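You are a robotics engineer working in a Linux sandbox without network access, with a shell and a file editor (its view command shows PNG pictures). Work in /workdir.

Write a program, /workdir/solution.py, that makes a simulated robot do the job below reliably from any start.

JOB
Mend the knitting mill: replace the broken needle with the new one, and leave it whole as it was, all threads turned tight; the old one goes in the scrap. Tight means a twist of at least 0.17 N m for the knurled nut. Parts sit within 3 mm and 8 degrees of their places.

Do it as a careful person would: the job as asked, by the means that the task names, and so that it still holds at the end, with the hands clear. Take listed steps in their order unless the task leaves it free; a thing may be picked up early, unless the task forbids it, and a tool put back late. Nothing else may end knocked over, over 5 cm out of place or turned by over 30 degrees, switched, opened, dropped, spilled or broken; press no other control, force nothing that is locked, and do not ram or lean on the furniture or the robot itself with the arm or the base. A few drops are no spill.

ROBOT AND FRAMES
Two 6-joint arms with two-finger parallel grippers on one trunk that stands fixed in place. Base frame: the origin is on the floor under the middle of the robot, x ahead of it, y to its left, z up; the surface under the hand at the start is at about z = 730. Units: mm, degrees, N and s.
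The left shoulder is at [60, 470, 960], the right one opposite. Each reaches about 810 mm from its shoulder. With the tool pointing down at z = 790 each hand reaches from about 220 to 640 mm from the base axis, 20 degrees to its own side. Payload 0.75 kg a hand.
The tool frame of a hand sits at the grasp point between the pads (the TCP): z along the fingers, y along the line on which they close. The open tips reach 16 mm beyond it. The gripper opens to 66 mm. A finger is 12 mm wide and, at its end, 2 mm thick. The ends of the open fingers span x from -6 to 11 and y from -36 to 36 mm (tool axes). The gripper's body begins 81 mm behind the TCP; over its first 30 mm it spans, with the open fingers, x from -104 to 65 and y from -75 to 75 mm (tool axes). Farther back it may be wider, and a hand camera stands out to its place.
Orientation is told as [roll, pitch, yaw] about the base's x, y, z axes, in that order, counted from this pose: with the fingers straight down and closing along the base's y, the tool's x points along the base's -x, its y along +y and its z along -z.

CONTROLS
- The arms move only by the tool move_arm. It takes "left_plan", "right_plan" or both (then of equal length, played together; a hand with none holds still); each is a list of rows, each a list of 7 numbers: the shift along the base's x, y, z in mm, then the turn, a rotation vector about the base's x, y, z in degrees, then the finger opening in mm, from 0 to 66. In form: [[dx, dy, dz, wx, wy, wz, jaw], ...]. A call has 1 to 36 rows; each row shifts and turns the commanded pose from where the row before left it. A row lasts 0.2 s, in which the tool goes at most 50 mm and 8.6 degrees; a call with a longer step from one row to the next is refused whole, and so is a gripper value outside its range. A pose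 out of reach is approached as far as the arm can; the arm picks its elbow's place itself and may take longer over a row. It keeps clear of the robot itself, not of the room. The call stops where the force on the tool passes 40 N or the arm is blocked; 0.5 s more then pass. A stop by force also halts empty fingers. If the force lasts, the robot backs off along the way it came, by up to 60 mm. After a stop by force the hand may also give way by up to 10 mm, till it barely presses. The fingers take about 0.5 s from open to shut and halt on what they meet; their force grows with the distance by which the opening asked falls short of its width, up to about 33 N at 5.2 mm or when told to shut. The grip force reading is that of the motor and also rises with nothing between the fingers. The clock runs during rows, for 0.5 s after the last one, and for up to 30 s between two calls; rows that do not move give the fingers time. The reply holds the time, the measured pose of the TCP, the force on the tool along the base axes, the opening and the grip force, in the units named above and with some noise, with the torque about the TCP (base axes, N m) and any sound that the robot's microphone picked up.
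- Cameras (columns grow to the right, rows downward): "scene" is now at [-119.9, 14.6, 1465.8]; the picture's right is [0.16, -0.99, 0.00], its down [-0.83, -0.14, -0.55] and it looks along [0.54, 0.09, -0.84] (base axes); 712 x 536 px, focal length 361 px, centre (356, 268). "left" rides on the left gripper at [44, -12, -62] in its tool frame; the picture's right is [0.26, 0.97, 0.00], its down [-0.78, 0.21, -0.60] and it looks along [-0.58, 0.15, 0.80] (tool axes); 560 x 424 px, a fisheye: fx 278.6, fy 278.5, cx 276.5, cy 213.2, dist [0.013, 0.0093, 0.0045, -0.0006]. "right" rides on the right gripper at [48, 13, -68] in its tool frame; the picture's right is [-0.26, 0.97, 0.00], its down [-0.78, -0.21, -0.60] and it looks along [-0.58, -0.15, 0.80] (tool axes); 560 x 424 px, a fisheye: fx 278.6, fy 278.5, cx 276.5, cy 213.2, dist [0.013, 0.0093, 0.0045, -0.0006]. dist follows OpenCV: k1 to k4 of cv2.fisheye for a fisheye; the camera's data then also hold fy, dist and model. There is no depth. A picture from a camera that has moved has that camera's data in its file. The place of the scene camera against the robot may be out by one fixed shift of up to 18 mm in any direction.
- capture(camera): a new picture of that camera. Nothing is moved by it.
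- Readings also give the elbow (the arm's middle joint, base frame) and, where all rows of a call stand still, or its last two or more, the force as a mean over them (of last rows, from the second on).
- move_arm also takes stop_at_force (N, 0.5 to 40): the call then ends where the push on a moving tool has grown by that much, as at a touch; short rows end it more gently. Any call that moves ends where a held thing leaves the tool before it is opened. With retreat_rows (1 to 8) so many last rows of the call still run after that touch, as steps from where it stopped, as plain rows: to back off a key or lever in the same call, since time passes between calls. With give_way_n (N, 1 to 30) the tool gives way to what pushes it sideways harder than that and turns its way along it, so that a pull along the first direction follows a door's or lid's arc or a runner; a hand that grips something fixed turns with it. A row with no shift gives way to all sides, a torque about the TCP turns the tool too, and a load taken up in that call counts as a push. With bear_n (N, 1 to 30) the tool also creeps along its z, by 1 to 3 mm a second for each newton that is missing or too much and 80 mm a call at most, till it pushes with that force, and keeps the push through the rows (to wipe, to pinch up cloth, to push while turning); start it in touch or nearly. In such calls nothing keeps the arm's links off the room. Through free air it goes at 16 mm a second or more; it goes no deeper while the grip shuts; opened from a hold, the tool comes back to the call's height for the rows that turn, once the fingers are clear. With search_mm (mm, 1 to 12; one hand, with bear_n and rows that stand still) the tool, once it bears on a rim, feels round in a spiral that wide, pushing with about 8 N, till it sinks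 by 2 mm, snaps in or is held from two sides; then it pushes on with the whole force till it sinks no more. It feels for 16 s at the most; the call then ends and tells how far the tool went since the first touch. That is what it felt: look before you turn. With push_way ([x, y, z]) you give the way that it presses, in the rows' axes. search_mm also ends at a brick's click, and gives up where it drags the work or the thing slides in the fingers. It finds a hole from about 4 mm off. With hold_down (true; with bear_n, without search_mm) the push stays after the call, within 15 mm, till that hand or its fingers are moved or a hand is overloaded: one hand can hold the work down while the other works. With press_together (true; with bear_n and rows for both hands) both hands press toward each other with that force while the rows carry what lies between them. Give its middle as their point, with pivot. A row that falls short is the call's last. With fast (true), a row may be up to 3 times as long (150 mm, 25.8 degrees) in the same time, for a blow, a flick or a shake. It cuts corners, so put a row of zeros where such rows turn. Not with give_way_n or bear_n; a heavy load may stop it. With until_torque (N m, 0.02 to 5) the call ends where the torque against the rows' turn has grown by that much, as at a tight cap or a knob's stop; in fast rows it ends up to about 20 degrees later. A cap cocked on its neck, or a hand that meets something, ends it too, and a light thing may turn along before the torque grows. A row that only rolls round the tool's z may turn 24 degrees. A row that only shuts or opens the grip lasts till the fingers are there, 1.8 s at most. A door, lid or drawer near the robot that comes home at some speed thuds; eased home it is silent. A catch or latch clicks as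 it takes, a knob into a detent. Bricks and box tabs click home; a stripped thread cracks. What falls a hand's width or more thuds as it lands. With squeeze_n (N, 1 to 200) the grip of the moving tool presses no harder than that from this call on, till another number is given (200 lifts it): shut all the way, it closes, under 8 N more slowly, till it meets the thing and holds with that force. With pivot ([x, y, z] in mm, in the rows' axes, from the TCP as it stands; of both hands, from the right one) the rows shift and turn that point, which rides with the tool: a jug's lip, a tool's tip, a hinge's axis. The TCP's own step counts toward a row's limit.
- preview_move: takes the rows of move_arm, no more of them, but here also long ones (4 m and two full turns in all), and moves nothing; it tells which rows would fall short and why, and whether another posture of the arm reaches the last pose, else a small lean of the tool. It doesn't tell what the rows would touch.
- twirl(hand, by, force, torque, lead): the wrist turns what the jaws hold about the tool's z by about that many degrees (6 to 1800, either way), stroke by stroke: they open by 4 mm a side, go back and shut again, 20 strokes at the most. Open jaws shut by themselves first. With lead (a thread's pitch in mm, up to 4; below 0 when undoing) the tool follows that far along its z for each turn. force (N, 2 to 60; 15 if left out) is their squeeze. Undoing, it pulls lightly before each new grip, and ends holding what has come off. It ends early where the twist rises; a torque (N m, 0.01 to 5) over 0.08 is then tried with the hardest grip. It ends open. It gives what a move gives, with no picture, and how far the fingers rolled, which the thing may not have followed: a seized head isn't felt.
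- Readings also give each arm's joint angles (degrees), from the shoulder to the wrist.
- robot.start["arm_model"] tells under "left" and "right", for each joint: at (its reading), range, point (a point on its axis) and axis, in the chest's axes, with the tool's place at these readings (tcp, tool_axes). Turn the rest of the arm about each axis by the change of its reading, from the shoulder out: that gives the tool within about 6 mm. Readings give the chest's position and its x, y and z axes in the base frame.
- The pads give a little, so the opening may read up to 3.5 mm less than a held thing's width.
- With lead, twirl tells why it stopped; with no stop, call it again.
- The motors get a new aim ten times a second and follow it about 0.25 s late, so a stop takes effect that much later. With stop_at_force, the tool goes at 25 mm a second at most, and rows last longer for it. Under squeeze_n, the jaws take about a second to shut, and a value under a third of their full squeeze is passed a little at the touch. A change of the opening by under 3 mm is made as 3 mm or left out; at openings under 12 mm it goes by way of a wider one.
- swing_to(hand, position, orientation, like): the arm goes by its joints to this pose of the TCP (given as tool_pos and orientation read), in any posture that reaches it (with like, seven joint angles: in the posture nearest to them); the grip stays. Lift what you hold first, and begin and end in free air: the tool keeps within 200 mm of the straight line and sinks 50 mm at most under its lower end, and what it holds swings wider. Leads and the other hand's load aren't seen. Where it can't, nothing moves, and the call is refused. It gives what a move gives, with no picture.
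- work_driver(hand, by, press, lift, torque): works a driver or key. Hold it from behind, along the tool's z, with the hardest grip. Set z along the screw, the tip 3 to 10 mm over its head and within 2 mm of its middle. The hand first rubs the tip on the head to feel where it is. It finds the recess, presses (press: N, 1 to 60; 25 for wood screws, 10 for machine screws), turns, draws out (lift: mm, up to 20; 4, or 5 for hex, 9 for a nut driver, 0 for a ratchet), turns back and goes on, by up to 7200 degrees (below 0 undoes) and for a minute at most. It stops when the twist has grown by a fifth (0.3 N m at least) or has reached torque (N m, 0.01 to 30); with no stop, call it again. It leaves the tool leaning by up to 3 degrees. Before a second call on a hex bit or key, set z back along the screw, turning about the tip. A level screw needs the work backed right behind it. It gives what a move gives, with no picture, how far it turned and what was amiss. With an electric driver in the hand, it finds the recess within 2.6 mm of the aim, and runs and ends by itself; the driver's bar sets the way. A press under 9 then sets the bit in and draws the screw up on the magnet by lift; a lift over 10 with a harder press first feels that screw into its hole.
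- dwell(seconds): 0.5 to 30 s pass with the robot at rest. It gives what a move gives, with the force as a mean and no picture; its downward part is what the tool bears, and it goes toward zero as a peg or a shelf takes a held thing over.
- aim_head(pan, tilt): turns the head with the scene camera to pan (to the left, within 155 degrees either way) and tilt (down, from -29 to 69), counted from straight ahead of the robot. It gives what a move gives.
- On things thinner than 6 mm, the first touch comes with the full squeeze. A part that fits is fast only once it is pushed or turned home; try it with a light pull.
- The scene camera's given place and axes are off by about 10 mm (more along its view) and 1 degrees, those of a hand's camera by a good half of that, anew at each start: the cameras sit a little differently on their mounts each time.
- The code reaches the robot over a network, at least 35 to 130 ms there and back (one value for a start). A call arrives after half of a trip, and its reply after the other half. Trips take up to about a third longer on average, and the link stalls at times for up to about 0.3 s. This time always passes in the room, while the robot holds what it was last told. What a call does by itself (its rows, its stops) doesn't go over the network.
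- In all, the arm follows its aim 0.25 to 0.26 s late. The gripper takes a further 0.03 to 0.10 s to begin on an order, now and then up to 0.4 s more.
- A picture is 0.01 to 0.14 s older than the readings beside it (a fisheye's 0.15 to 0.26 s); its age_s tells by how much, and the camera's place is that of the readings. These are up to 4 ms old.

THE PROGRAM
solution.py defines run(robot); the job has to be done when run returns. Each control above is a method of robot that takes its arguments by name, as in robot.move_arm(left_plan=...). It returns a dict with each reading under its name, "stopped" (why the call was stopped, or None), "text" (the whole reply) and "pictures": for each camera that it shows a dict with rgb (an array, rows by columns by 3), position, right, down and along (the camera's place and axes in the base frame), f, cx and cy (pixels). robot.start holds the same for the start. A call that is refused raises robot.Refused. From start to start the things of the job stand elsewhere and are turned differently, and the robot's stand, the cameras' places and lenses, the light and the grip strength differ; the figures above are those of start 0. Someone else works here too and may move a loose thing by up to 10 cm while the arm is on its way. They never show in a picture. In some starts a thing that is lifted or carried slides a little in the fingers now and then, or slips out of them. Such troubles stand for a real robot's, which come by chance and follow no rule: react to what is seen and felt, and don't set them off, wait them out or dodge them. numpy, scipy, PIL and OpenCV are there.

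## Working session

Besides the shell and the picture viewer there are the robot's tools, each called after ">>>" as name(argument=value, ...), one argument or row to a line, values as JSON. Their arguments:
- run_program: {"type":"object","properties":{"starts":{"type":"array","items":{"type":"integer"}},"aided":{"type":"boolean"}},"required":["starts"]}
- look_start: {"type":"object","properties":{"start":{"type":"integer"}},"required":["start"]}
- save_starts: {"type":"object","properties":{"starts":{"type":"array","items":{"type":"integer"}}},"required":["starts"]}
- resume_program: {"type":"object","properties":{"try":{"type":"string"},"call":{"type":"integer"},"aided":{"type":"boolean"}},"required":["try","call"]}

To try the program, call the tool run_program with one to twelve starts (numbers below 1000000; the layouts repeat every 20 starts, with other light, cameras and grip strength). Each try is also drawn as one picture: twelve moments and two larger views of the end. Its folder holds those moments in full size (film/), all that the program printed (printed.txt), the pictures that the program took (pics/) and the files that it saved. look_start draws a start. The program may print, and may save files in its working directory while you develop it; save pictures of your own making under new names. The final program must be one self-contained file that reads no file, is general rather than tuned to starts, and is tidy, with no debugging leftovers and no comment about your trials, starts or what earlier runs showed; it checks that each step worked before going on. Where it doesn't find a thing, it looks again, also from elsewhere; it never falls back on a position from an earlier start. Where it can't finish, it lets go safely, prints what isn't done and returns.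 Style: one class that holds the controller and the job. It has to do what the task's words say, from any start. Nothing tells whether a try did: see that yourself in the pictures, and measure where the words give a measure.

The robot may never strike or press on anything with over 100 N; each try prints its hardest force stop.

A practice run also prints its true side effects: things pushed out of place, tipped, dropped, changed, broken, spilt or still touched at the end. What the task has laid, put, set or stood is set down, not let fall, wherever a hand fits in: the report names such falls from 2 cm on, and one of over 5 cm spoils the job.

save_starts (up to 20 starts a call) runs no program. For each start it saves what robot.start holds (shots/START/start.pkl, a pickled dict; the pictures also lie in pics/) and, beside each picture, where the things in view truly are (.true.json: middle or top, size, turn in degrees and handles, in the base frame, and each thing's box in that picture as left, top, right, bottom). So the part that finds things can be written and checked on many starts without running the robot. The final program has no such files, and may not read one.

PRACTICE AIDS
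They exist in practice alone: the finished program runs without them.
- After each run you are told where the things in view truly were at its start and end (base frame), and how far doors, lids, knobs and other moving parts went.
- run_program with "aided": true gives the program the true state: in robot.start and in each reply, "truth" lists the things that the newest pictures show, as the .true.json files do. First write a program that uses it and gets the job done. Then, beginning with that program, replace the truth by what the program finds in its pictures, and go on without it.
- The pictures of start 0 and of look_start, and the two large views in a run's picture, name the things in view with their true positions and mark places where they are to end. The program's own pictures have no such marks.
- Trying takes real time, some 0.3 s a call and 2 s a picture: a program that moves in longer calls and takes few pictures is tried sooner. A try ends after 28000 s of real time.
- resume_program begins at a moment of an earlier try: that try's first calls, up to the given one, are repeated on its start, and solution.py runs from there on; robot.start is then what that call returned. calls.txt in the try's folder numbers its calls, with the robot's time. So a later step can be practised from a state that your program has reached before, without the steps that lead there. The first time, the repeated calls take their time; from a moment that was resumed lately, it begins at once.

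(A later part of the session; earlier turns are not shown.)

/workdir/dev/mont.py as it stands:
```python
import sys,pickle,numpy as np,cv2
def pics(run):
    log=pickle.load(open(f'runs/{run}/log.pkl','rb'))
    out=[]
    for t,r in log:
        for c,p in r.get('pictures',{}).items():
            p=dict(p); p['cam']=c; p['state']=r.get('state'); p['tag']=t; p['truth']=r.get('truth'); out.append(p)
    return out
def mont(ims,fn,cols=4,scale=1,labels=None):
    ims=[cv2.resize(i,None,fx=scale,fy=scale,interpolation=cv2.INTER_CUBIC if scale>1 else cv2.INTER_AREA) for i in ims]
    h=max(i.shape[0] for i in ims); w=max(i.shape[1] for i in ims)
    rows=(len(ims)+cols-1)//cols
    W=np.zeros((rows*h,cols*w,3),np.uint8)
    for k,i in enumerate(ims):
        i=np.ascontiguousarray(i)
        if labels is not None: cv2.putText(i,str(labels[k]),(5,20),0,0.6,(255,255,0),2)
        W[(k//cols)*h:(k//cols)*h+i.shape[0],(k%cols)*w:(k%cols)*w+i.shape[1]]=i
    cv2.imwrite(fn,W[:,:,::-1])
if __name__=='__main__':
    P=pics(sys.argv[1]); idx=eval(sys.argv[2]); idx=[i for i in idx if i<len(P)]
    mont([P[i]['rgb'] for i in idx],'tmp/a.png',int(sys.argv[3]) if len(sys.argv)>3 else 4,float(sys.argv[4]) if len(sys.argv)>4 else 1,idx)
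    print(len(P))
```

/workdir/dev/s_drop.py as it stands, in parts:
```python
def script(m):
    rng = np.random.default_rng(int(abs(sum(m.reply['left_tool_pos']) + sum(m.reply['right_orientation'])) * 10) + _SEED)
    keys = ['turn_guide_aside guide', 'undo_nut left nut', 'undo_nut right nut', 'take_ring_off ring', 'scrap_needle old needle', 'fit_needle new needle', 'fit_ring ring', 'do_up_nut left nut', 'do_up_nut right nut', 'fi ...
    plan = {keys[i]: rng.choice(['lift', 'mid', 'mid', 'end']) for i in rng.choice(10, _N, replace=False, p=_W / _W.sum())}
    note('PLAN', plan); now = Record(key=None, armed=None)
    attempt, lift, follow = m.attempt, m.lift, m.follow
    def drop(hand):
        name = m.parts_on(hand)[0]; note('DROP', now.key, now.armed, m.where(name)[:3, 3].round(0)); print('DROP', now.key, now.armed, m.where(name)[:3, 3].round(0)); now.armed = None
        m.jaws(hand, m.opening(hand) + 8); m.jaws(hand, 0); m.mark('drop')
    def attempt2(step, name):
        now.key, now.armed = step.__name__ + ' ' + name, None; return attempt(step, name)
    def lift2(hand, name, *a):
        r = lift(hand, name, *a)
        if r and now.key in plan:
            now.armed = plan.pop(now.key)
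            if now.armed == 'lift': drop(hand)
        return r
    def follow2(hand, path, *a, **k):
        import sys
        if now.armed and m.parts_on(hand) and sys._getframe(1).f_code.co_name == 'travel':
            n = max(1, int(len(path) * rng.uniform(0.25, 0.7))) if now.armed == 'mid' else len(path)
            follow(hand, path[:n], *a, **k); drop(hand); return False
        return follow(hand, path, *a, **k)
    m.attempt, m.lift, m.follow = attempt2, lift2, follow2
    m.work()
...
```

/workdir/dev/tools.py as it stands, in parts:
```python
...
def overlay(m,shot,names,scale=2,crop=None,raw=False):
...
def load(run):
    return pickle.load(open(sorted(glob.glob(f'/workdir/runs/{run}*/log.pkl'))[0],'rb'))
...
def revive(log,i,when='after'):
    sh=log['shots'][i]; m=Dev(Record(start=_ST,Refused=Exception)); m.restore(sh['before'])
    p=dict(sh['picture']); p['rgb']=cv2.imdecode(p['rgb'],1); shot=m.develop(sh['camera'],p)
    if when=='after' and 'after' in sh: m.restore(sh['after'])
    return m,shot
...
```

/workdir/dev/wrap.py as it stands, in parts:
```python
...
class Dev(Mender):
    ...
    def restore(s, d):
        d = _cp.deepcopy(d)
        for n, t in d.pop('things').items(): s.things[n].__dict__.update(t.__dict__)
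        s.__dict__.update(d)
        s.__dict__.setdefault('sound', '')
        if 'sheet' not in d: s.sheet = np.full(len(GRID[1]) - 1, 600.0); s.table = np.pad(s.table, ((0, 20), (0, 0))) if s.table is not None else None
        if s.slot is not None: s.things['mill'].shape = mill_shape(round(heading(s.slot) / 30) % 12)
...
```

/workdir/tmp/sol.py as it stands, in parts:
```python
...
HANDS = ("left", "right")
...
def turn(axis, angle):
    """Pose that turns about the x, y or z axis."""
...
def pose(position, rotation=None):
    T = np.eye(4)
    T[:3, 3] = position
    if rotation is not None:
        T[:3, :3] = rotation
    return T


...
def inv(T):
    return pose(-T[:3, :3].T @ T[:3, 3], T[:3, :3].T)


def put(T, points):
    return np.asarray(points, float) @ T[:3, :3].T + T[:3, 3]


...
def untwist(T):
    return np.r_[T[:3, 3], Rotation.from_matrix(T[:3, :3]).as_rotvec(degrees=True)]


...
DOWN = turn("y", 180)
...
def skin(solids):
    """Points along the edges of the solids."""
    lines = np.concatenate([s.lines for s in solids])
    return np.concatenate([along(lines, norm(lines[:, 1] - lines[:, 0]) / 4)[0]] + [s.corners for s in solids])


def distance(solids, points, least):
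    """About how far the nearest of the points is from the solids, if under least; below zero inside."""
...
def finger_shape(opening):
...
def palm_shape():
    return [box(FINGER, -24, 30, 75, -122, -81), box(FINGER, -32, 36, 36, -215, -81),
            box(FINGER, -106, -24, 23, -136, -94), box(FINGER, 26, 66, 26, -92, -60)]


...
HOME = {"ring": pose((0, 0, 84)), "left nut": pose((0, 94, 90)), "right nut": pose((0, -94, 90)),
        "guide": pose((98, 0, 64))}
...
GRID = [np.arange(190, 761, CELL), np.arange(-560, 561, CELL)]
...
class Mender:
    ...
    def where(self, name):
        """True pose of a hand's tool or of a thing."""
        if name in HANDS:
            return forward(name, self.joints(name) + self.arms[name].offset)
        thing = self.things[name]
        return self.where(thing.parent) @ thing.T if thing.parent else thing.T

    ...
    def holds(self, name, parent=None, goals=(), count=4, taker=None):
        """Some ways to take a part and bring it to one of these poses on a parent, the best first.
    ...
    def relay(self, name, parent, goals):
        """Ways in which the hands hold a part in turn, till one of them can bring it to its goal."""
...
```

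```bash
cd /workdir && cat dev/wrap.py | head -70; cat dev/tools.py; for s in 205 207 214; do echo == $s; grep -n -A14 "DROP" runs/034_start$s/notes.txt | cut -c1-220 | tail -18; done
```

```text
import pickle as _pk, time as _tm, traceback as _tb, copy as _cp
np.set_printoptions(precision=2, suppress=True, linewidth=200)
class Proxy:
    def __init__(s, robot):
        s.r, s.start, s.Refused, s.n, s.calls = robot, robot.start, robot.Refused, 0, []
        s.truth = robot.start.get('truth')
    def __getattr__(s, name):
        def call(**kw):
            r = getattr(s.r, name)(**kw); s.n += 1
            if r.get('truth'): s.truth = r['truth']
            s.calls.append((s.n, name, kw, {k: v for k, v in r.items() if k != 'pictures'}))
            if r.get('stopped') or any(w in r.get('text', '') for w in ('sound', 'click', 'thud', 'heard', 'out of reach')):
                note('  !', name, [l for l in r['text'].split('\n') if not l.startswith(('left_', 'right_', 'chest', 'head', 'left joints', 'right joints'))])
            return r
        return call
_RESUME = []; _SKIP = []; _LOG = []; _T0 = _tm.time(); _P = [None]
def note(*a):
    _LOG.append('%3d %4.0f ' % (_P[0].n if _P[0] else 0, _tm.time() - _T0) + ' '.join(str(x) for x in a))
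class Dev(Mender):
    def __init__(s, robot):
        _P[0] = Proxy(robot); s.shots = []; s.marks = []; s.moves = []
        if _RESUME:
            import base64, zlib
            s.robot = _P[0]; s.robot.n = _RESUME[0]; s.things = make_things(); s.latest = None
            s.restore(_pk.loads(zlib.decompress(base64.b64decode(_RESUME[1]))))
        else: super().__init__(_P[0])
    def state(s):
        d = {k: v for k, v in s.__dict__.items() if k not in ('robot', 'shots', 'marks', 'moves', 'latest') and not callable(v)}
        d['reply'] = {k: v for k, v in s.reply.items() if k not in ('pictures', 'arm_model')}
        d['things'] = {n: Record(parent=t.parent, T=t.T, seats=t.seats, last=t.last) for n, t in s.things.items()}
        return _cp.deepcopy(d)
    def restore(s, d):
        d = _cp.deepcopy(d)
        for n, t in d.pop('things').items(): s.things[n].__dict__.update(t.__dict__)
        s.__dict__.update(d)
        s.__dict__.setdefault('sound', '')
        if 'sheet' not in d: s.sheet = np.full(len(GRID[1]) - 1, 600.0); s.table = np.pad(s.table, ((0, 20), (0, 0))) if s.table is not None else None
        if s.slot is not None: s.things['mill'].shape = mill_shape(round(heading(s.slot) / 30) % 12)
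    def mark(s, tag):
        s.marks.append((tag, s.robot.n, s.state())); note('== mark', tag, 't', s.reply['t'])
    def develop(s, camera, picture):
        p = dict(picture); p['rgb'] = cv2.imencode('.png', picture['rgb'])[1]
        s.shots.append(dict(camera=camera, picture=p, before=s.state(), n=s.robot.n, truth=s.robot.truth, fits=[]))
        shot = super().develop(camera, picture); shot.index = len(s.shots) - 1
        return shot
    def measure(s, shot, name, *a, **k):
        f = super().measure(shot, name, *a, **k); s.lastfit = (round(f.share, 2), round(float(f.score), 2))
        s.shots[shot.index]['fits'].append((name, f.T, f.share)); return f
    def sight(s, shot, name, *a, **k):
        T0 = s.seen_from(shot, name); r = super().sight(shot, name, *a, **k)
        note("pic", shot.index, shot.camera, name, bool(r), *s.lastfit, untwist(inv(T0) @ s.seen_from(shot, name)).round(1)); s.shots[shot.index]['after'] = s.state(); return r
    def spot(s, shot, name, *a, **k):
        r = super().spot(shot, name, *a, **k)
        note('pic', shot.index, shot.camera, 'spot', name, r, untwist(s.where(name)).round(0) if r else ''); s.shots[shot.index]['after'] = s.state(); return r
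    def follow(s, hand, path, *a, **k):
        q0 = s.joints(hand); sag = s.arms[hand].lags.copy(); r = super().follow(hand, path, *a, **k)
        s.moves.append(dict(n=s.robot.n, hand=hand, q0=q0, want=path[-1] - s.arms[hand].offset, q=s.joints(hand), cmd=inverse(hand, s.arms[hand].command), sag=sag, way=s.arms[hand].way.copy(), rows=len(path), a=a, k=k))
        return r
    def line(s, hand, T, *a, **k):
        import sys; fr = sys._getframe(1); r = super().line(hand, T, *a, **k); who = fr.f_code.co_name
        if who == 'sink': note('  sink', k['push'], untwist(inv(fr.f_locals['P']) @ s.where(fr.f_locals['name'])).round(1), s.reply[hand + '_contact_force'])
        if who in ('press', 'touch') and k.get('push') is not None: note('  press', hand, k['push'], put(inv(s.where('mill')) @ s.where(hand), (3.5, 0, 16)).round(1), s.reply[hand + '_contact_force'])
        if who == 'draw': note('  draw', k['push'], gap(fr.f_locals['P'], s.where(fr.f_locals['name'])).round(1), s.reply[hand + '_contact_force'], s.opening(hand))
        return r
    def sink(s, hand, name, P, *a, **k):
        note('sink', name, a, untwist(inv(P) @ s.where(name)).round(1)); return super().sink(hand, name, P, *a, **k)
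    def grip(s, hand, name, G):
        note('grip', hand, name, untwist(G @ DOWN).round(0), inverse(hand, s.where(name) @ G).round(0)); return super().grip(hand, name, G)
import sys,os,glob,pickle,time,json
import numpy as np, cv2
np.set_printoptions(precision=2,suppress=True,linewidth=200)
sys.path.insert(0,'/workdir/dev')
from mont import mont
def source(): return ''.join(open(f).read() for f in sorted(glob.glob('/workdir/src/[a-z]_*.py')))
open('/workdir/tmp/sol.py','w').write(source()); sys.path.insert(0,'/workdir/tmp')
from sol import *
def overlay(m,shot,names,scale=2,crop=None,raw=False):
    rgb=shot.lens['rgb'] if raw else shot.rgb.clip(0,255).astype(np.uint8)
    im=cv2.resize(rgb,None,fx=scale,fy=scale,interpolation=cv2.INTER_CUBIC); allp=[]
    for n in names:
        if n not in HANDS and m.things[n].T is None: continue
        own,others=m.split(shot,n); e=outline(shot,own,m.seen_from(shot,n),others,3.)
        for p,a,b in zip(e.pixels,e.a,e.b):
            q=(p+.5)*scale-.5; allp.append(q); cv2.circle(im,(int(q[0]*16),int(q[1]*16)),10,(0,255,255) if a!=b else (255,255,0),-1,cv2.LINE_AA,4)
    if crop and allp:
        c=(np.min(allp,0)+np.max(allp,0))/2; return cv2.getRectSubPix(im,crop,tuple(float(round(x)) for x in c))
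    return im
exec(open('/workdir/dev/wrap.py').read())
def load(run):
    return pickle.load(open(sorted(glob.glob(f'/workdir/runs/{run}*/log.pkl'))[0],'rb'))
_ST=pickle.load(open('/workdir/shots/0/start.pkl','rb'))
def revive(log,i,when='after'):
    sh=log['shots'][i]; m=Dev(Record(start=_ST,Refused=Exception)); m.restore(sh['before'])
    p=dict(sh['picture']); p['rgb']=cv2.imdecode(p['rgb'],1); shot=m.develop(sh['camera'],p)
    if when=='after' and 'after' in sh: m.restore(sh['after'])
    return m,shot
def layout(s):
    """A Dev with the things of layout s and both hands withdrawn."""
    L=pickle.load(open('/workdir/tmp/lay.pkl','rb'))[s]
    m=Dev(Record(start=_ST,Refused=Exception)); m.restore([x for x in load('010')['marks'] if x[0]=='survey'][0][2])
    m.things['mill'].T=flat(*L['c'],730,L['a'])
    if L['new']: m.things['stand'].T=flat(*L['new'][0][:2],730,L['new'][1])
    return m
def sethand(m,h,T,opening=None):
    m.arms[h].offset=np.zeros(6); m.reply[h+'_tool_pos']=T[:3,3]; m.reply[h+'_orientation']=Rotation.from_matrix((T@inv(DOWN))[:3,:3]).as_euler('xyz',degrees=True)
    if opening is not None: m.reply[h+'_opening']=opening
def layout2(s):
    L=pickle.load(open('/workdir/tmp/lay.pkl','rb'))[s]
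    m=Dev(Record(start=_ST,Refused=Exception)); m.restore([x for x in load('022')['marks'] if x[0]=='survey'][0][2])
    m.things['mill'].T=flat(*L['c'],730,L['a']); m.things['tray'].T=L['tray']
    m.things['stand'].T=flat(*L['new'][0][:2],730,L['new'][1])
    m.slot=slot_pose(5); m.things['mill'].shape=mill_shape(5); m.settle('old needle','mill',m.slot,np.zeros(6))
    m.settle('new needle','stand',IN_STAND,np.zeros(6))
    return m
== 205
93:182  561 DROP undo_nut right nut lift [ 293. -132.  856.]
94-184  564 == mark drop t 364.5
95-185  568 TROUBLE Trouble("the right nut isn't between the fingers") ['undo_nut', 'park', 'look', 'check_grip']
96-185  568 == mark trouble t 370.3
97-187  573 pic 32 scene mill True 0.86 0.86 [ 0.5 -0.4  0.2  0.1  0.  -0.7]
98-187  573 pic 32 scene tray True 0.79 0.9 [ 0.  -0.1 -0.3  0.1  0.   0.1]
99-187  573 pic 32 scene stand True 0.74 0.81 [-0.2 -0.5 -0.3  0.  -0.   0.8]
100-189  576 pic 33 right mill True 0.8 0.75 [-0.2 -0.1 -0.5 -0.   0.  -0.3]
101-189  576 pic 33 right right nut False 0.13 0.1 [ 0. -0. -0. -0.  0.  0.]
102-191  580 pic 34 right spot right nut False 
103-193  583 pic 35 right spot right nut True [ 629. -411.  742.  -37.   84.   37.]
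104-193  583 RECOVER TROUBLE Trouble('the right hand has no place to look from') ['recover', 'locate', 'inspect', 'face']
105-195  586 pic 36 scene mill True 0.86 0.85 [-0.1  0.   0.2  0.  -0.   0. ]
106-195  586 pic 36 scene tray True 0.76 0.83 [-0.  -0.1 -0.2  0.   0.  -0. ]
107-195  586 pic 36 scene stand True 0.76 0.79 [-0.1 -0.2 -0.2  0.  -0.  -0. ]
== 207
147:261  680 DROP fit_needle new needle mid [ 452. -230.  897.]
148-262  681   ! move_arm ['t: 482.1', 'heard: thud']
149-263  682 == mark drop t 483.8
150-263  682 TROUBLE Trouble('the right arm was stopped on its way') ['fit_needle', 'seat', 'enter', 'travel']
151-263  682 == mark trouble t 483.8
152-265  685 pic 44 scene mill True 0.82 0.68 [ 0.6  0.1 -0.5  0.1 -0.1  0.3]
153-265  685 pic 44 scene tray True 0.98 0.94 [-0.2 -0.5 -0.5 -0.   0.  -0.1]
154-265  685 pic 44 scene stand True 0.8 1.05 [-0.2 -0.2  0.1 -0.   0.   0. ]
155-267  689 pic 45 right mill True 0.86 0.71 [ 1.8 -0.8 -0.8 -0.1 -0.1 -0.3]
156-267  689 pic 45 right new needle False 0.33 0.33 [ 0. -0. -0.  0.  0. -0.]
157-269  692 pic 46 right stand True 0.67 0.5 [ 0.2 -0.5  0.3 -0.  -0.  -0.2]
158-269  692 pic 46 right new needle False 0.14 0.02 [ 0. -0. -0. -0. -0.  0.]
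159-271  695 pic 47 right spot new needle False 
160-273  700 pic 48 right spot new needle True [ 447. -211.  732.   35. -107. -107.]
161-273  700 RECOVER TROUBLE Trouble('the right hand has no place to look from') ['recover', 'locate', 'inspect', 'face']
== 214
69-110  368     true knurled nut [501.0, 317.0, 741.0] 64.0 0 [730.0, 751.0]
70-110  368 == mark undo_nut left nut t 222.8
--
135:233  627 DROP fit_needle new needle mid [349. -39. 867.]
136-235  629 == mark drop t 457.0
137-235  629 TROUBLE Trouble('the right arm was stopped on its way') ['fit_needle', 'seat', 'enter', 'travel']
138-235  629 == mark trouble t 457.0
139-237  632 pic 45 scene mill True 0.78 0.7 [ 0.3  0.1 -0.3 -0.  -0.   0.1]
140-237  632 pic 45 scene tray True 0.9 0.9 [-0.   0.  -0.1  0.   0.  -0. ]
141-237  632 pic 45 scene stand True 0.97 1.02 [-0.3  0.6 -0.2  0.  -0.  -0. ]
142-239  635 pic 46 left mill True 0.8 0.68 [ 0.8  1.2 -1.4  0.2 -0.2 -0.2]
143-239  635 pic 46 left new needle False 0.12 0.02 [ 0. -0. -0.  0.  0. -0.]
144-242  641 pic 47 right stand True 0.71 0.55 [-0.4  1.4  0.1  0.1  0.  -0.3]
145-242  641 pic 47 right new needle False 0.1 0.03 [-0. -0. -0. -0. -0.  0.]
146-244  645 pic 48 right spot new needle True [ 184.  473.  732.    1. -127. -127.]
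147-245  648 RECOVER TROUBLE Trouble('the left hand has no place to look from') ['recover', 'locate', 'inspect', 'face']
148-246  649 pic 49 scene mill True 0.81 0.71 [ 0.1 -0.  -0.2 -0.  -0.   0. ]
149-246  649 pic 49 scene tray True 0.9 0.89 [-0.  0. -0.  0.  0. -0.]
```

```bash
cd /workdir && cat > tmp/m3.py <<'E'
import sys; sys.path.insert(0,'dev')
from tools import *
ims=[];lab=[]
for run,idx in eval(sys.argv[1]):
    log=load(run)
    for i in idx:
        m,shot=revive(log,i)
        names=[n for n in dict.fromkeys(f[0] for f in log['shots'][i]['fits'])] if len(sys.argv)<4 else []
        im=overlay(m,shot,names,1,raw=True); ims.append(cv2.resize(im,(560,424))); lab.append(f'{run[-3:]}:{i}')
mont(ims,'tmp/a.png',int(sys.argv[2]),1,lab)
E
cp tmp/m3.py dev/m3.py; python dev/m3.py "[('034_start205',[33,34,35]),('034_start207',[47,48]),('034_start214',[48])]" 3
```

```text
(no output)
```

View /workdir/tmp/a.png

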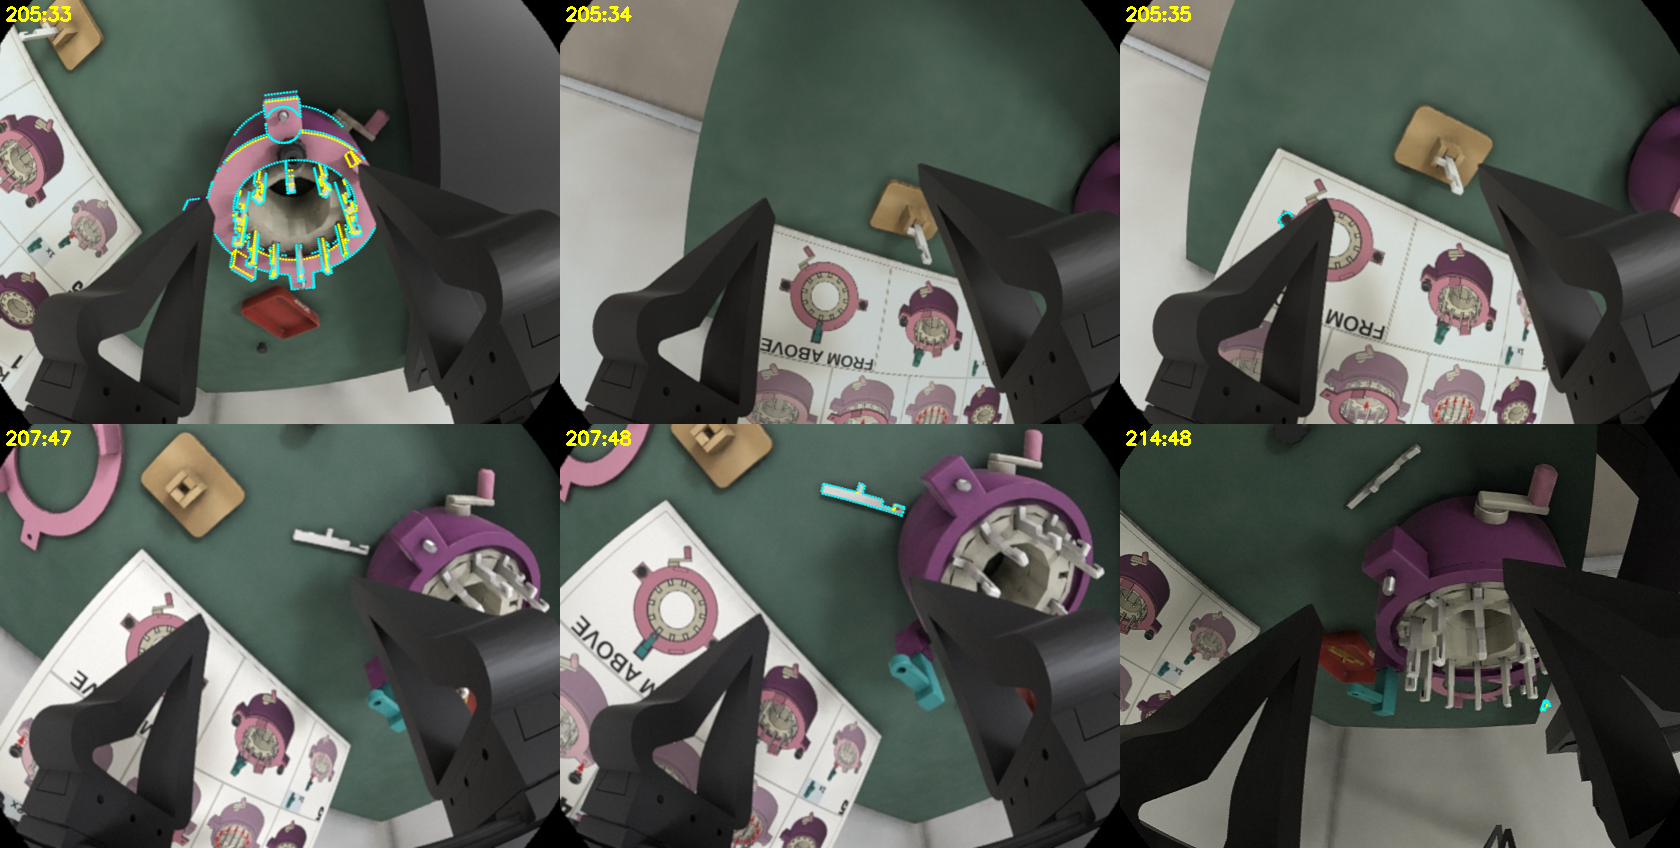

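```bash
cd /workdir && cut -c1-200 runs/034_start212/notes.txt | sed -n 14,110p
```

```text
 18   50 pic 6 right mill True 0.85 0.85 [ 0.1  0.3 -0.   0.1  0.1  0. ]
 20   54 == mark survey old needle t 47.2
 22   63 pic 8 right mill True 0.77 0.69 [-5.6  2.3  1.9 -0.1  1.6  1.3]
 25   68   press right 0 [ 49.8 -46.2  95.5] [-7.8, -5.9, 8.2]
 26   75   press right 8 [ 47.7 -46.8  94.4] [7.4, 6.4, 19.5]
 26   75 grip left guide [ 0.  0. 54.  0. -8.  0.] [-53.  42.  66.   7.  67. -57.]
 28   98 pic 9 left mill True 0.9 0.78 [ 0.6 -0.4 -0.9 -0.   0.1 -0. ]
 33  127   reach grip False 3 [-2.3  0.8 -2.6] [-0.4 -0.5  0.7  0.  -0.   0.1]
 35  139   draw -0.0 [-0.5  1.2  0.6  0.2  0.3  0.2] [7.8, -10.9, -13.3] 14.7
 36  145   ! move_arm ['t: 77.9', 'heard: pop']
 36  145   draw -2.0 [ 0.3  0.6  9.3  0.  -0.1  0. ] [-1.6, 1.9, -8.4] 14.7
 37  151   draw -0.0 [ 1.1 -0.8 22.9 -0.3 -0.1  0.2] [4.0, -3.1, -6.8] 14.7
 38  158 DROP turn_guide_aside guide lift [409.  45. 838.]
 40  171 == mark drop t 83.6
 43  183 TROUBLE Trouble("the guide isn't between the fingers") ['turn_guide_aside', 'seat', 'enter', 'look', 'check_grip']
 43  183 == mark trouble t 97.5
 45  186 pic 10 scene mill True 0.83 0.87 [-0.5  0.8  0.1 -0.1 -0.  -0.3]
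 45  187 pic 10 scene tray True 0.77 0.95 [ 0.1 -0.5 -0.7  0.1  0.1  0.1]
 45  187 pic 10 scene stand True 0.79 0.75 [-0.  -0.2 -0.3  0.  -0.   0.1]
 47  191 pic 11 left mill True 0.72 0.58 [ 0.2  0.6  0.4  0.  -0.   0.2]
 47  191 pic 11 left guide True 0.38 0.29 [-0.4  0.3 -0.6 -0.2  0.6 -0.6]
 47  191 == mark recovered t 107.3
 47  191 grip left guide [ 0.  0. 54.  0. -8.  0.] [-49.  42.  67.  -5.  65.  42.]
 49  195 pic 12 left mill True 0.58 0.44 [ 0.3 -0.3 -0.1 -0.  -0.1 -0.1]
 54  209   reach grip False 3 [ 9.1  0.7 14.9] [ 8.2  0.  14.6 -1.3 -1.4  0.4]
 55  212   ! move_arm ['t: 121.1', 'heard: snap', 'stops so far: 1, the hardest at 48 N', 'stopped in row 1 (left hand): the force on the tool passed its limit at 48 N (the readings are from after the
 56  215   draw -0.0 [-6.1 -5.1  6.5  0.1 -0.2 -1.8] [4.6, 3.7, -11.7] 15.0
 57  219   draw -0.0 [-5.7 -5.2 15.3  0.2  0.4 -1.2] [-2.7, 0.5, -13.3] 15.4
 58  223   draw -0.0 [-5.9  0.8 15.6  0.7  0.8 -0.2] [18.2, -19.8, -6.3] 15.0
 59  226   draw -2.0 [-2.4 -7.2 24.6 -0.4 -0.2 -0.8] [-4.5, 3.8, -15.3] 15.4
 62  237 pic 13 left mill False 0.22 0.26 [-0. -0. -0. -0. -0.  0.]
 62  237 TROUBLE Trouble("the mill isn't where it was") ['turn_guide_aside', 'seat', 'enter', 'look']
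 62  237 == mark trouble t 128.8
 63  244   ! move_arm ['t: 131.0', 'stops so far: 1, the hardest at 48 N', 'stopped in row 3 (left hand): the held thing left the tool; the commanded pose is now the measured one']
 63  244   draw -0.0 [ 3.2 -4.9 62.2 -1.3 -0.4  0. ] [-6.0, 5.4, -2.4] 0.0
 64  245   draw -0.0 [-10.  -13.4  86.7  -1.   -0.7  -2. ] [0.1, 1.2, -7.5] 0.0
 67  249 pic 14 scene mill True 0.87 0.84 [36.8 -3.7  0.1  0.  -0.   2. ]
 67  249 pic 14 scene tray True 0.75 0.95 [ 0.1 -0.3 -0.5  0.1  0.1 -0. ]
 67  249 pic 14 scene stand True 0.78 0.76 [-0.1 -0.1 -0.2  0.  -0.   0.1]
 67  249 == mark recovered t 137.6
 68  251 TROUBLE Trouble("the guide isn't between the fingers") ['turn_guide_aside', 'seat', 'enter', 'look', 'check_grip']
 68  251 == mark trouble t 143.4
 70  255 pic 15 scene mill True 0.88 0.82 [-0.  -0.   0.1  0.   0.  -0. ]
 70  255 pic 15 scene tray True 0.75 0.95 [ 0.1 -0.2 -0.4  0.   0.   0. ]
 70  255 pic 15 scene stand True 0.78 0.77 [-0.  -0.1 -0.2  0.  -0.   0. ]
 72  258 pic 16 left mill True 0.71 0.57 [ 0.   0.4 -0.6  0.1  0.   0. ]
 72  259 pic 16 left guide True 0.4 0.32 [-0.5  0.   0.1  0.3  0.4 -0.2]
 72  259 == mark recovered t 153.8
 72  259 grip left guide [  0.   0.  54.   0. -16.   0.] [-44.  42.  67. -12.  59.  48.]
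 74  263 pic 17 left mill True 0.58 0.51 [-0.1 -0.3  0.2 -0.   0.1 -0.1]
 82  278   reach grip False 3 [ 4.3  3.6 16.3] [11.   1.3 14.7 -1.1 -1.8  0.6]
 84  286   draw -0.0 [-5.  -0.4  3.2  0.5 -0.4 -1.3] [6.2, 5.7, -3.3] 15.4
 85  290   draw -0.0 [-2.1 -1.2  0.8 -0.1  1.  -0.5] [-11.7, 15.9, 18.6] 15.4
 86  294   draw -2.0 [-6.  -2.5  5.   0.5 -0.2 -1.4] [21.2, -10.7, -2.2] 15.4
 87  298   draw -0.0 [-8.5  2.6  5.5  0.7  1.3 -0.7] [-5.8, 6.5, -9.9] 15.4
 88  302   draw -2.0 [-9.5  2.7  6.6  1.   1.4 -0.8] [-4.2, 3.4, -11.5] 15.4
 89  305   draw -4.0 [-6.1  0.3 11.1  0.6  0.7 -0.8] [-5.7, 4.6, -16.2] 15.4
 90  308   draw -0.0 [-6.4  0.9 10.9  0.7  0.8 -0.6] [-1.3, 0.5, -8.1] 15.4
 91  311   draw -2.0 [-6.6  1.  11.1  0.8  0.8 -0.6] [-2.4, 3.1, -12.1] 15.4
 92  315   draw -4.0 [-5.8 -0.  13.   0.6  0.7 -0.8] [-5.5, 3.9, -14.6] 15.4
 93  318   draw -6.0 [-4.5 -1.8 15.4  0.3  0.6 -0.8] [2.7, -2.4, -16.4] 15.4
 94  322   draw -8.0 [-4.4 -3.8 16.5 -0.2  0.7 -0.7] [17.4, -16.2, -12.8] 15.4
 95  327   draw 0 [ 4.8  3.5  1.1 -0.1 -0.1  0.9] [7.5, 0.1, 31.1] 15.0
 95  327 TROUBLE Trouble("the guide won't come") ['turn_guide_aside', 'fetch', 'pick_up']
 95  327 == mark trouble t 187.2
 99  339 pic 18 scene mill True 0.84 0.79 [13.  -0.6  0.1  0.  -0.  -0.3]
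 99  339 pic 18 scene tray True 0.75 0.95 [ 0.1 -0.2 -0.3  0.   0.   0. ]
 99  339 pic 18 scene stand True 0.76 0.76 [-0.  -0.1 -0.1  0.  -0.   0. ]
101  343 pic 19 left mill True 0.71 0.62 [-0.1 -0.  -0.1 -0.  -0.  -0. ]
101  344 pic 19 left guide True 0.38 0.33 [-0.4  0.1 -0.4  0.   0.5  0.7]
101  344 == mark recovered t 201.3
101  344 grip left guide [  0.   0.  54.   0. -24.   0.] [-41.  41.  71. -20.  52.  55.]
103  349 pic 20 left mill True 0.66 0.55 [ 0.1 -0.3  0.3 -0.1  0.1  0. ]
108  366   ! move_arm ['t: 214.0', 'stops so far: 2, the hardest at 48 N', 'stopped in row 3 (left hand): the force on the tool passed its limit at 40 N (the readings are from after the stop); the com
109  371   reach grip False 3 [ 7.5  2.7 15.4] [10.  -0.  15.6 -1.3 -1.9  0.5]
110  376 TROUBLE Trouble("the guide isn't between the fingers") ['turn_guide_aside', 'fetch', 'pick_up', 'grip', 'grip', 'check_grip']
110  376 == mark trouble t 217.0
115  388 pic 21 scene mill True 0.83 0.79 [ 22.4  16.1   0.1  -0.   -0.  -24.7]
115  388 pic 21 scene tray True 0.74 0.95 [ 0.1 -0.1 -0.2  0.   0.  -0. ]
115  388 pic 21 scene stand True 0.76 0.76 [-0.  -0.1 -0.1  0.  -0.   0. ]
117  392 pic 22 left mill True 0.7 0.64 [ 0.1  0.4 -0.1  0.  -0.  -0.3]
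117  393 pic 22 left guide True 0.45 0.34 [-0.1  0.1  0.1  0.2  0.1 -0.1]
117  393 == mark recovered t 231.5
117  393 grip right guide [  0.   0.  54.  50.  -0. 173.] [ 47.  47.  64.  18.  39. -33.]
121  401 pic 23 right mill True 0.75 0.76 [-0.4 -1.1 -1.1 -0.1  0.2  0.1]
128  418   reach grip False 3 [ 7.4 -1.1 17.1] [ 8.7 -1.2 16.6  1.6 -1.1 -1.3]
130  426   draw -0.0 [-3.8 -5.4  1.5 -1.1  0.2  0.4] [10.5, 1.6, -6.1] 15.4
131  430   draw -2.0 [ 1.2 -3.9 -0.9 -0.3  0.3  0.3] [-16.1, -21.5, 18.1] 15.4
132  434   draw -4.0 [ 0.3  4.5  4.9  0.2 -1.5  1.6] [14.0, 7.1, -8.5] 15.4
133  437   draw -0.0 [-5.5 -9.1  1.5 -1.9  1.6  0.2] [-1.3, -2.9, -10.0] 15.0
134  439   draw -2.0 [-3.   0.1  5.5 -0.7 -0.4  1.5] [-1.0, -6.2, -7.8] 15.0
135  442   draw -0.0 [-6.4 -4.2  6.7 -1.8  1.   1.1] [-6.0, -5.6, -8.3] 15.4
136  445   draw -2.0 [-4.7  0.   8.  -1.   0.2  1.3] [15.9, 15.8, -6.3] 15.4
137  448   draw -4.0 [-6.7 -0.6  9.8 -1.4  0.8  1.3] [3.7, 4.1, -13.3] 15.4
138  451   draw -6.0 [-4.9  4.3 12.  -0.3  0.2  1.3] [8.8, 10.3, -14.1] 15.4
139  454   draw -8.0 [-6.5  3.4 12.4 -0.4  0.8  1.1] [7.2, 7.5, -19.9] 15.4
140  459   draw 0 [ 7.1 -2.2 -2.5  0.3  0.3 -1.1] [-15.4, -22.9, 26.0] 15.4
```

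```bash
cd /workdir && for s in 201 209 215; do echo == $s; grep -n -A16 "DROP undo" runs/034_start$s/notes.txt | grep -v "mark\|scene" | cut -c1-190 ; done; echo; grep -A40 "mark do_up_nut left" runs/034_start201/notes.txt | grep -v "mark\|scene" | cut -c1-170
```

```text
== 201
81:157  521 DROP undo_nut right nut mid [372. -67. 867.]
82-158  522   ! move_arm ['t: 327.5', 'heard: thud']
84-159  523 TROUBLE Trouble('the right arm was stopped on its way') ['undo_nut', 'park', 'travel']
89-164  532 pic 32 right mill True 0.82 0.73 [ 1.4 -0.8  0.4 -0.  -0.  -0. ]
90-164  533 pic 32 right right nut False 0.0 0.13 [ 0. -0. -0. -0.  0. -0.]
91-166  535 pic 33 right spot right nut True [492. 147. 742.  88.  55. -88.]
92-169  542 pic 34 left spot right nut True [484. 140. 730.  -0.  -0.  -7.]
94-169  542     true knitting mill [343.0, 52.0, 779.0] -106.0 0 [730.0, 829.0]
95-169  542     true knurled nut [355.0, 259.0, 741.0] 28.0 0 [730.0, 751.0]
97-169  542 grip left ring [ 57.  48.  28.  -0.  -0. -50.] [-48.  41.  69.  -0.  70.  18.]
== 209
57: 96  345 DROP undo_nut left nut mid [363.  95. 889.]
59- 98  348 TROUBLE Trouble('the left arm was stopped on its way') ['undo_nut', 'park', 'travel']
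64-102  356 pic 22 left mill True 0.87 0.75 [-0.2  0.3 -0.3  0.1  0.   0.1]
65-102  356 pic 22 left left nut False 0.21 0.05 [-0.  0. -0.  0.  0.  0.]
66-104  360 pic 23 left spot left nut True [532. 180. 750.  -8. 180.   0.]
67-106  364 pic 24 left spot left nut True [532. 179. 750.  -6. 180.   0.]
69-106  364     true knitting mill [387.0, -6.0, 779.0] -73.0 0 [730.0, 829.0]
70-106  364     true knurled nut [530.0, 174.0, 740.0] 84.0 180 [730.0, 751.0]
72-109  370 pic 25 right mill True 0.87 0.86 [-0.7 -0.5  0.6 -0.   0.2  0.2]
73-113  376 pic 26 right mill True 0.85 0.62 [ 0.   0.5  0.2  0.2  0.1 -0.1]
== 215
99:176  560 DROP undo_nut right nut end [ 341. -220.  755.]
101-178  563 TROUBLE Trouble('the right arm was stopped on its way') ['undo_nut', 'park', 'travel']
106-182  571 pic 34 right mill True 0.87 0.79 [-1.2  0.2 -0.2 -0.  -0.   0.3]
107-182  572 pic 34 right right nut False 0.12 0.18 [ 0.  0.  0.  0.  0. -0.]
108-184  574 pic 35 right spot right nut True [ 390. -219.  750.    4.  180.   -0.]
109-186  577 pic 36 right spot right nut True [ 390. -219.  750.   -8.  180.    0.]
111-186  577     true knitting mill [329.0, -52.0, 779.0] -112.0 0 [730.0, 829.0]
112-186  577     true knurled nut [320.0, 136.0, 741.0] -10.0 0 [730.0, 751.0]
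114-186  578 grip right ring [-57. -48.  28.   0.  -0. 130.] [ 64.  27.  94.   0.  58. -44.]
115-188  581 pic 37 right mill True 0.93 0.87 [ 0.6  0.  -0.1  0.  -0.  -0.1]

383  994 grip left right nut [  0.   0.  24.  -0.  -0. -60.] [-38.  52.  66.  -0.  62.  29.]
385 1000 pic 65 left right nut True 0.75 0.36 [-0.3  0.4 -0.1  0.   0.   0.8]
391 1005   draw -0.0 [ 0.1 -0.7  4.2  0.  -0.1  0. ] [6.9, -5.5, -7.9] 21.3
392 1006   draw -0.0 [ 0.9 -0.9  9.9 -0.2 -0.3  0. ] [11.6, -9.7, -6.9] 21.3
395 1013 pic 66 left mill True 0.91 0.86 [-1.7  0.1  0.9  0.  -0.   0.1]
395 1013 pic 66 left right nut True 0.54 0.35 [-0.1  0.3 -0.1  0.3  0.1 -0. ]
397 1015 pic 67 left mill True 0.9 0.87 [ 0.1 -0.2  0.  -0.  -0.  -0. ]
397 1015 pic 67 left right nut True 0.42 0.4 [ 0.  0. -0.  0. -0. -0.]
397 1015 sink right nut (6.5, 2, 9) [ 0.3 -0.6 14.4  0.1 -0.  -0.1]
398 1018   sink 0.0 [-0.5 -0.1  9.2 -0.1 -0.2 -0.1] [14.9, -27.5, 0.5]
399 1023   sink 0.0 [ 0.  -0.8  9.5 -0.3 -0.3  0.2] [-7.1, 14.6, 3.3]
400 1026   sink 2.0 [-0.  -0.7  9.5 -0.2 -0.3  0.2] [-10.2, 19.3, 7.4]
402 1029 pic 68 left mill True 0.92 0.8 [-0.   0.   0.1  0.  -0.   0. ]
402 1029 pic 68 left right nut True 0.42 0.29 [-0.1  0.2  0.   0.3  0.1 -0. ]
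403 1030 sink right nut (6.5, 2, 9) [-0.3  0.1 12.   0.3  0.2  0.1]
404 1033   sink 0.0 [ 1.  -0.2  9.3 -0.4 -0.3  0.1] [14.3, -26.7, 0.5]
405 1035   sink 0.0 [ 1.2  0.1  9.4 -0.2 -0.3 -0.1] [-2.7, 4.3, 4.8]
406 1038   sink 2.0 [ 1.1  0.1  9.4 -0.1 -0.1 -0.1] [-11.2, 20.4, 6.4]
408 1041 pic 69 left mill True 0.91 0.85 [ 0. -0. -0. -0. -0.  0.]
408 1041 pic 69 left right nut True 0.48 0.36 [ 0.1 -0.1 -0.2 -0.3 -0.2 -0. ]
408 1041 sink right nut (6.5, 2, 9) [ 0.4  0.2 13.3 -0.3 -0.2 -0.1]
409 1043   sink 0.0 [ 1.3 -1.2  8.9 -0.4 -0.3 -0.1] [-7.8, 14.4, 3.2]
410 1047   sink 0.0 [ 1.9 -1.7  9.  -0.5 -0.5 -0.1] [8.4, -14.7, 12.5]
411 1050   sink 2.0 [ 1.8 -1.6  9.  -0.4 -0.5 -0.1] [4.5, -9.3, 14.2]
413 1054 pic 70 left mill True 0.9 0.86 [ 0.   0.  -0.1  0.  -0.   0. ]
413 1054 pic 70 left right nut True 0.56 0.42 [-0.  -0.  -0.  -0.1  0.  -0. ]
415 1057 sink right nut (6.5, 2, 9) [ 0.4 -0.2 14.3 -0.  -0.2 -0. ]
416 1059   sink 0.0 [-0.3 -0.3  9.  -0.1 -0.2 -0.1] [2.7, -3.7, 11.6]
417 1062   sink 0.0 [ 1.  -2.3  9.  -0.6 -0.5  0.1] [-10.5, 19.6, 3.3]
418 1065   sink 2.0 [ 1.1 -2.1  9.  -0.5 -0.5  0.1] [5.2, -10.0, 13.2]
420 1069 pic 71 left mill True 0.92 0.85 [ 0.2 -0.1  0.2 -0.  -0.   0. ]
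420 1069 pic 71 left right nut True 0.58 0.38 [0.  0.  0.2 0.  0.  0. ]
421 1071 sink right nut (6.5, 2, 9) [-0.6 -0.5 13.  -0.2 -0.1 -0. ]
422 1073   sink 0.0 [ 0.3 -0.3  8.9 -0.2 -0.1 -0. ] [-8.2, 14.1, 5.5]
423 1076   sink 0.0 [ 1.3 -1.4  8.9 -0.4 -0.2 -0. ] [-2.1, 4.6, 10.0]
424 1079   sink 2.0 [ 1.4 -2.1  8.6 -0.7 -0.5 -0. ] [8.7, -18.4, 16.9]
426 1084 pic 72 left mill True 0.91 0.87 [-0.1  0.2 -0.1  0.   0.   0. ]
426 1084 pic 72 left right nut True 0.57 0.35 [-0.1  0.2  0.4  0.4  0.2 -0. ]
431 1091 sink right nut (6.5, 2, 9) [ 0.5  0.3 13.   0.1  0.1 -0. ]
432 1093   sink 0.0 [ 1.  -1.   8.9 -0.4 -0.3 -0. ] [1.5, -1.9, 9.9]
```

```bash
cd /workdir && cat > dev/t54.py <<'E'
from tools import *
for run,name in (('034_start209','left nut'),('034_start215','right nut')):
    log=load(run); st=[x for x in log['marks'] if x[0]=='fit_ring ring'][0][2]
    m=Dev(Record(start=_ST,Refused=Exception)); m.restore(st)
    print(run, untwist(m.where(name)).round(0), 'sheet', np.interp(m.where(name)[1,3],GRID[1][1:],m.sheet))
    goals=[HOME[name] @ turn("z", a) for a in range(0, 360, 30)]
    t=time.time()
    starts=m.holds(name,count=99); print('starts',len(starts),[(w.hand,round(w.merit),untwist(w.G@DOWN).round(0)) for w in starts[:4]])
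    ends=[way for hand in HANDS for way in m.holds(name,'mill',goals,99,hand)]; print('ends',len(ends),set(w.hand for w in ends))
    r=m.relay(name,'mill',goals); print('relay',len(r),time.time()-t)
    if starts:
        body = finger_shape(m.things[name].opening) + palm_shape(); points=skin(body)
        for e in ends[:12]:
            between = inv(starts[0].G) @ e.G
            print(e.hand, [round(min(distance(body, put(D, points), 9) for D in (T, inv(T))),1) for T in (between, between @ pose((0, 0, -25)), pose((0, 0, 25)) @ between)])
E
python dev/t54.py; python dev/m3.py "[('034_start201',[33,34,65]),('034_start209',[23,24]),('034_start215',[36])]" 3 -
```

```text
Traceback (most recent call last):
  File "/workdir/dev/t54.py", line 4, in <module>
    m=Dev(Record(start=_ST,Refused=Exception)); m.restore(st)
                       ^^^
NameError: name '_ST' is not defined
```

View /workdir/tmp/a.png

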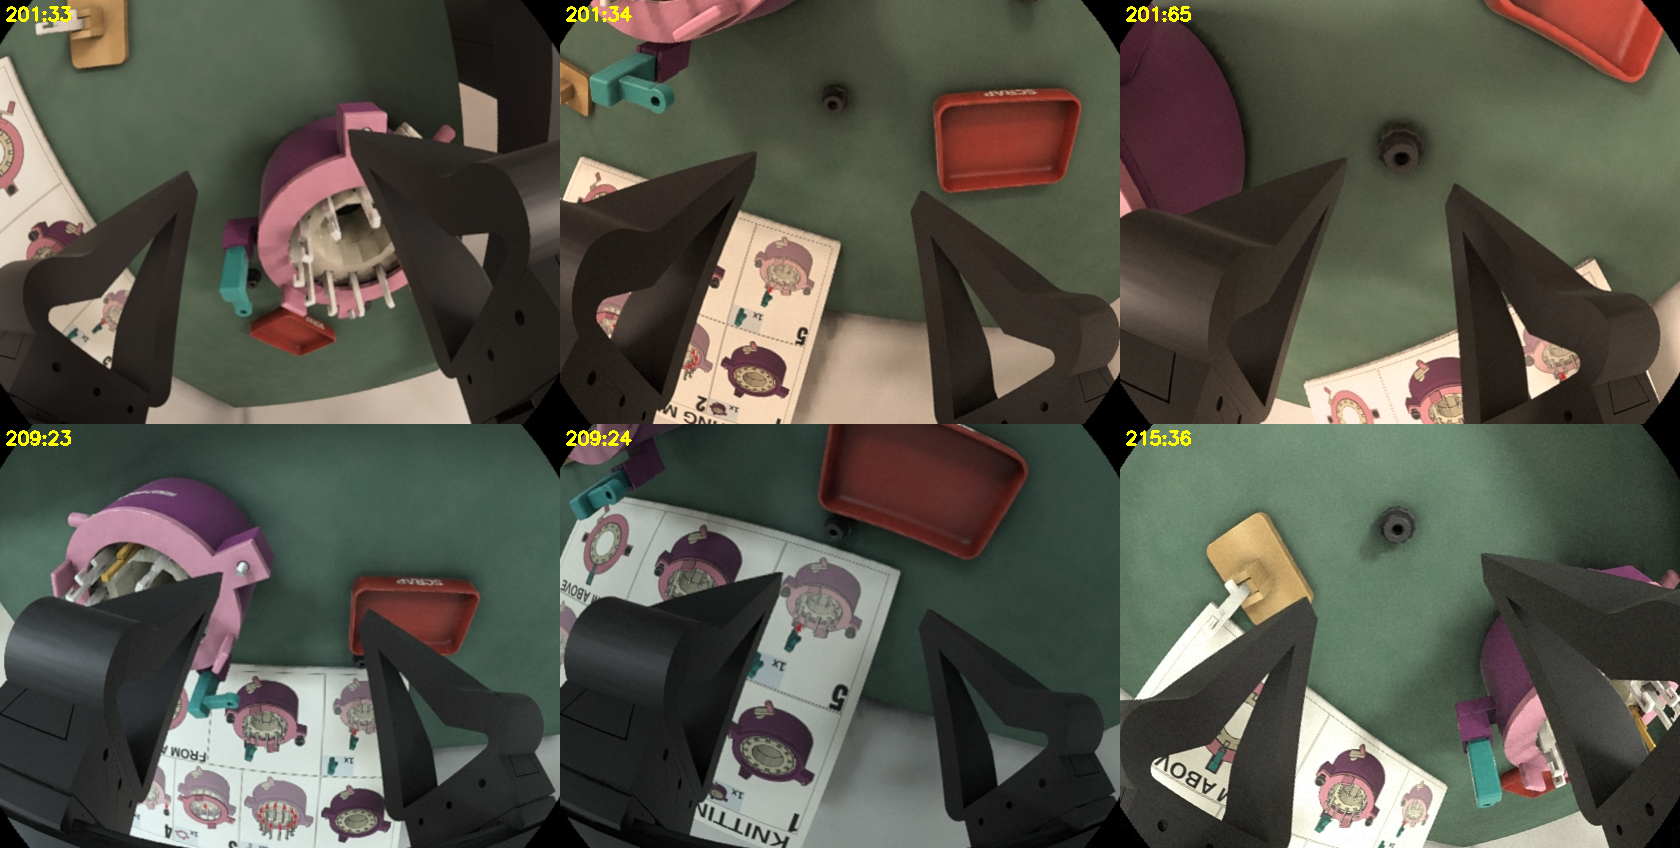

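```bash
cd /workdir && sed -i 's/^from tools import \*$/from tools import *\nfrom tools import _ST/' dev/t54.py && python dev/t54.py; grep -B2 -A22 "mark do_up_nut left" runs/034_start215/notes.txt | grep -v "scene" | cut -c1-170
```

```text
034_start209 [532. 180. 750.  -6. 180.   0.] sheet 557.5
starts 0 []
ends 12 {'left'}
relay 0 1.3604321479797363
034_start215 [ 389. -220.  750.   -8.  180.    0.] sheet 717.2224071961459
starts 11 [('right', 19, array([ -3.,   2.,  -9.,  47., 174.,  -0.])), ('right', 18, array([ -2.,   3.,  -9.,  90., 156.,  -0.])), ('right', 18, array([ -4.,   0.,  -9.,   0., 180.,   0.])), ('right', 17, array([  0.,   4.,  -9., 127., 127.,  -0.]))]
ends 12 {'right'}
relay 0 1.5459017753601074
right [np.float64(1.0), 9, 9]
right [np.float64(5.8), 9, 9]
right [9, 9, 9]
right [np.float64(5.8), 9, 9]
right [np.float64(1.3), 9, 9]
right [np.float64(1.3), 9, 9]
right [np.float64(5.8), 9, 9]
right [9, 9, 9]
right [np.float64(5.8), 9, 9]
right [np.float64(1.0), 9, 9]
right [np.float64(1.3), 9, 9]
right [np.float64(1.1), 9, 9]
456 1196     true knitting mill [327.0, -48.0, 779.0] -109.0 0 [730.0, 829.0]
456 1196     true knurled nut [355.0, 42.0, 830.0] 116.0 0 [820.0, 841.0]
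456 1196 == mark do_up_nut left nut t 834.3
456 1201 grip right right nut [ -3.   2.  -9.  47. 174.  -0.] [ 37.  33. 104.  -0.  43.   2.]
459 1211 pic 79 right right nut True 0.83 0.76 [-0.  -0.1 -0.2 -0.  -0.   0.9]
464 1216   draw -0.0 [ 1.2  1.1  5.5  0.2 -0.3  0. ] [10.3, 8.6, -9.4] 14.9
465 1217   draw -0.0 [ 0.6  1.1 11.   0.3 -0.3  0. ] [11.8, 9.6, -8.5] 14.9
468 1221 pic 80 right right nut True 0.69 0.75 [-0.3  0.1 -0.4  0.2  0.  -0. ]
469 1222 sink right nut (-2, 0) [ 0.5 -0.6 -7.2  0.  -0.  -0.2]
470 1223   sink 0.0 [-1.   0.4 -1.  -0.1 -0.1 -0.1] [-7.0, -6.9, 6.0]
471 1224   sink 0.0 [-1.2  1.1 -0.3 -0.2 -0.1 -0.1] [2.6, 0.0, 11.4]
475 1229 pic 81 right right nut True 0.82 0.79 [ 0.4  0.1 -0.3 -0.  -0.  -0. ]
475 1231 TROUBLE Trouble('no hand can carry the right nut') ['do_up_nut', 'fetch']
475 1231 == mark trouble t 871.7
479 1239 pic 83 right spot right nut True [ 380. -218.  750.  -11.  180.    0.]
481 1242 pic 84 right spot right nut True [ 381. -218.  750.   -1.  180.    0.]
481 1242 == mark recovered t 883.5
481 1247 grip right right nut [ -3.   2.  -9.  47. 174.  -0.] [ 38.  32. 106.  -0.  42.   7.]
483 1252 pic 85 right right nut True 0.93 0.71 [ 0.3 -0.5 -0.2 -0.  -0.   3.2]
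487 1257   draw -0.0 [-1.8 -1.3  3.4 -0.4  0.5  0.1] [5.0, 4.6, -9.7] 14.9
488 1258   draw -0.0 [-1.  -0.6  7.6 -0.2  0.2  0.1] [9.0, 6.6, -8.9] 14.9
489 1259   draw -0.0 [-0.   0.1 13.  -0.  -0.1 -0.1] [-1.6, 0.1, -9.3] 14.9
```

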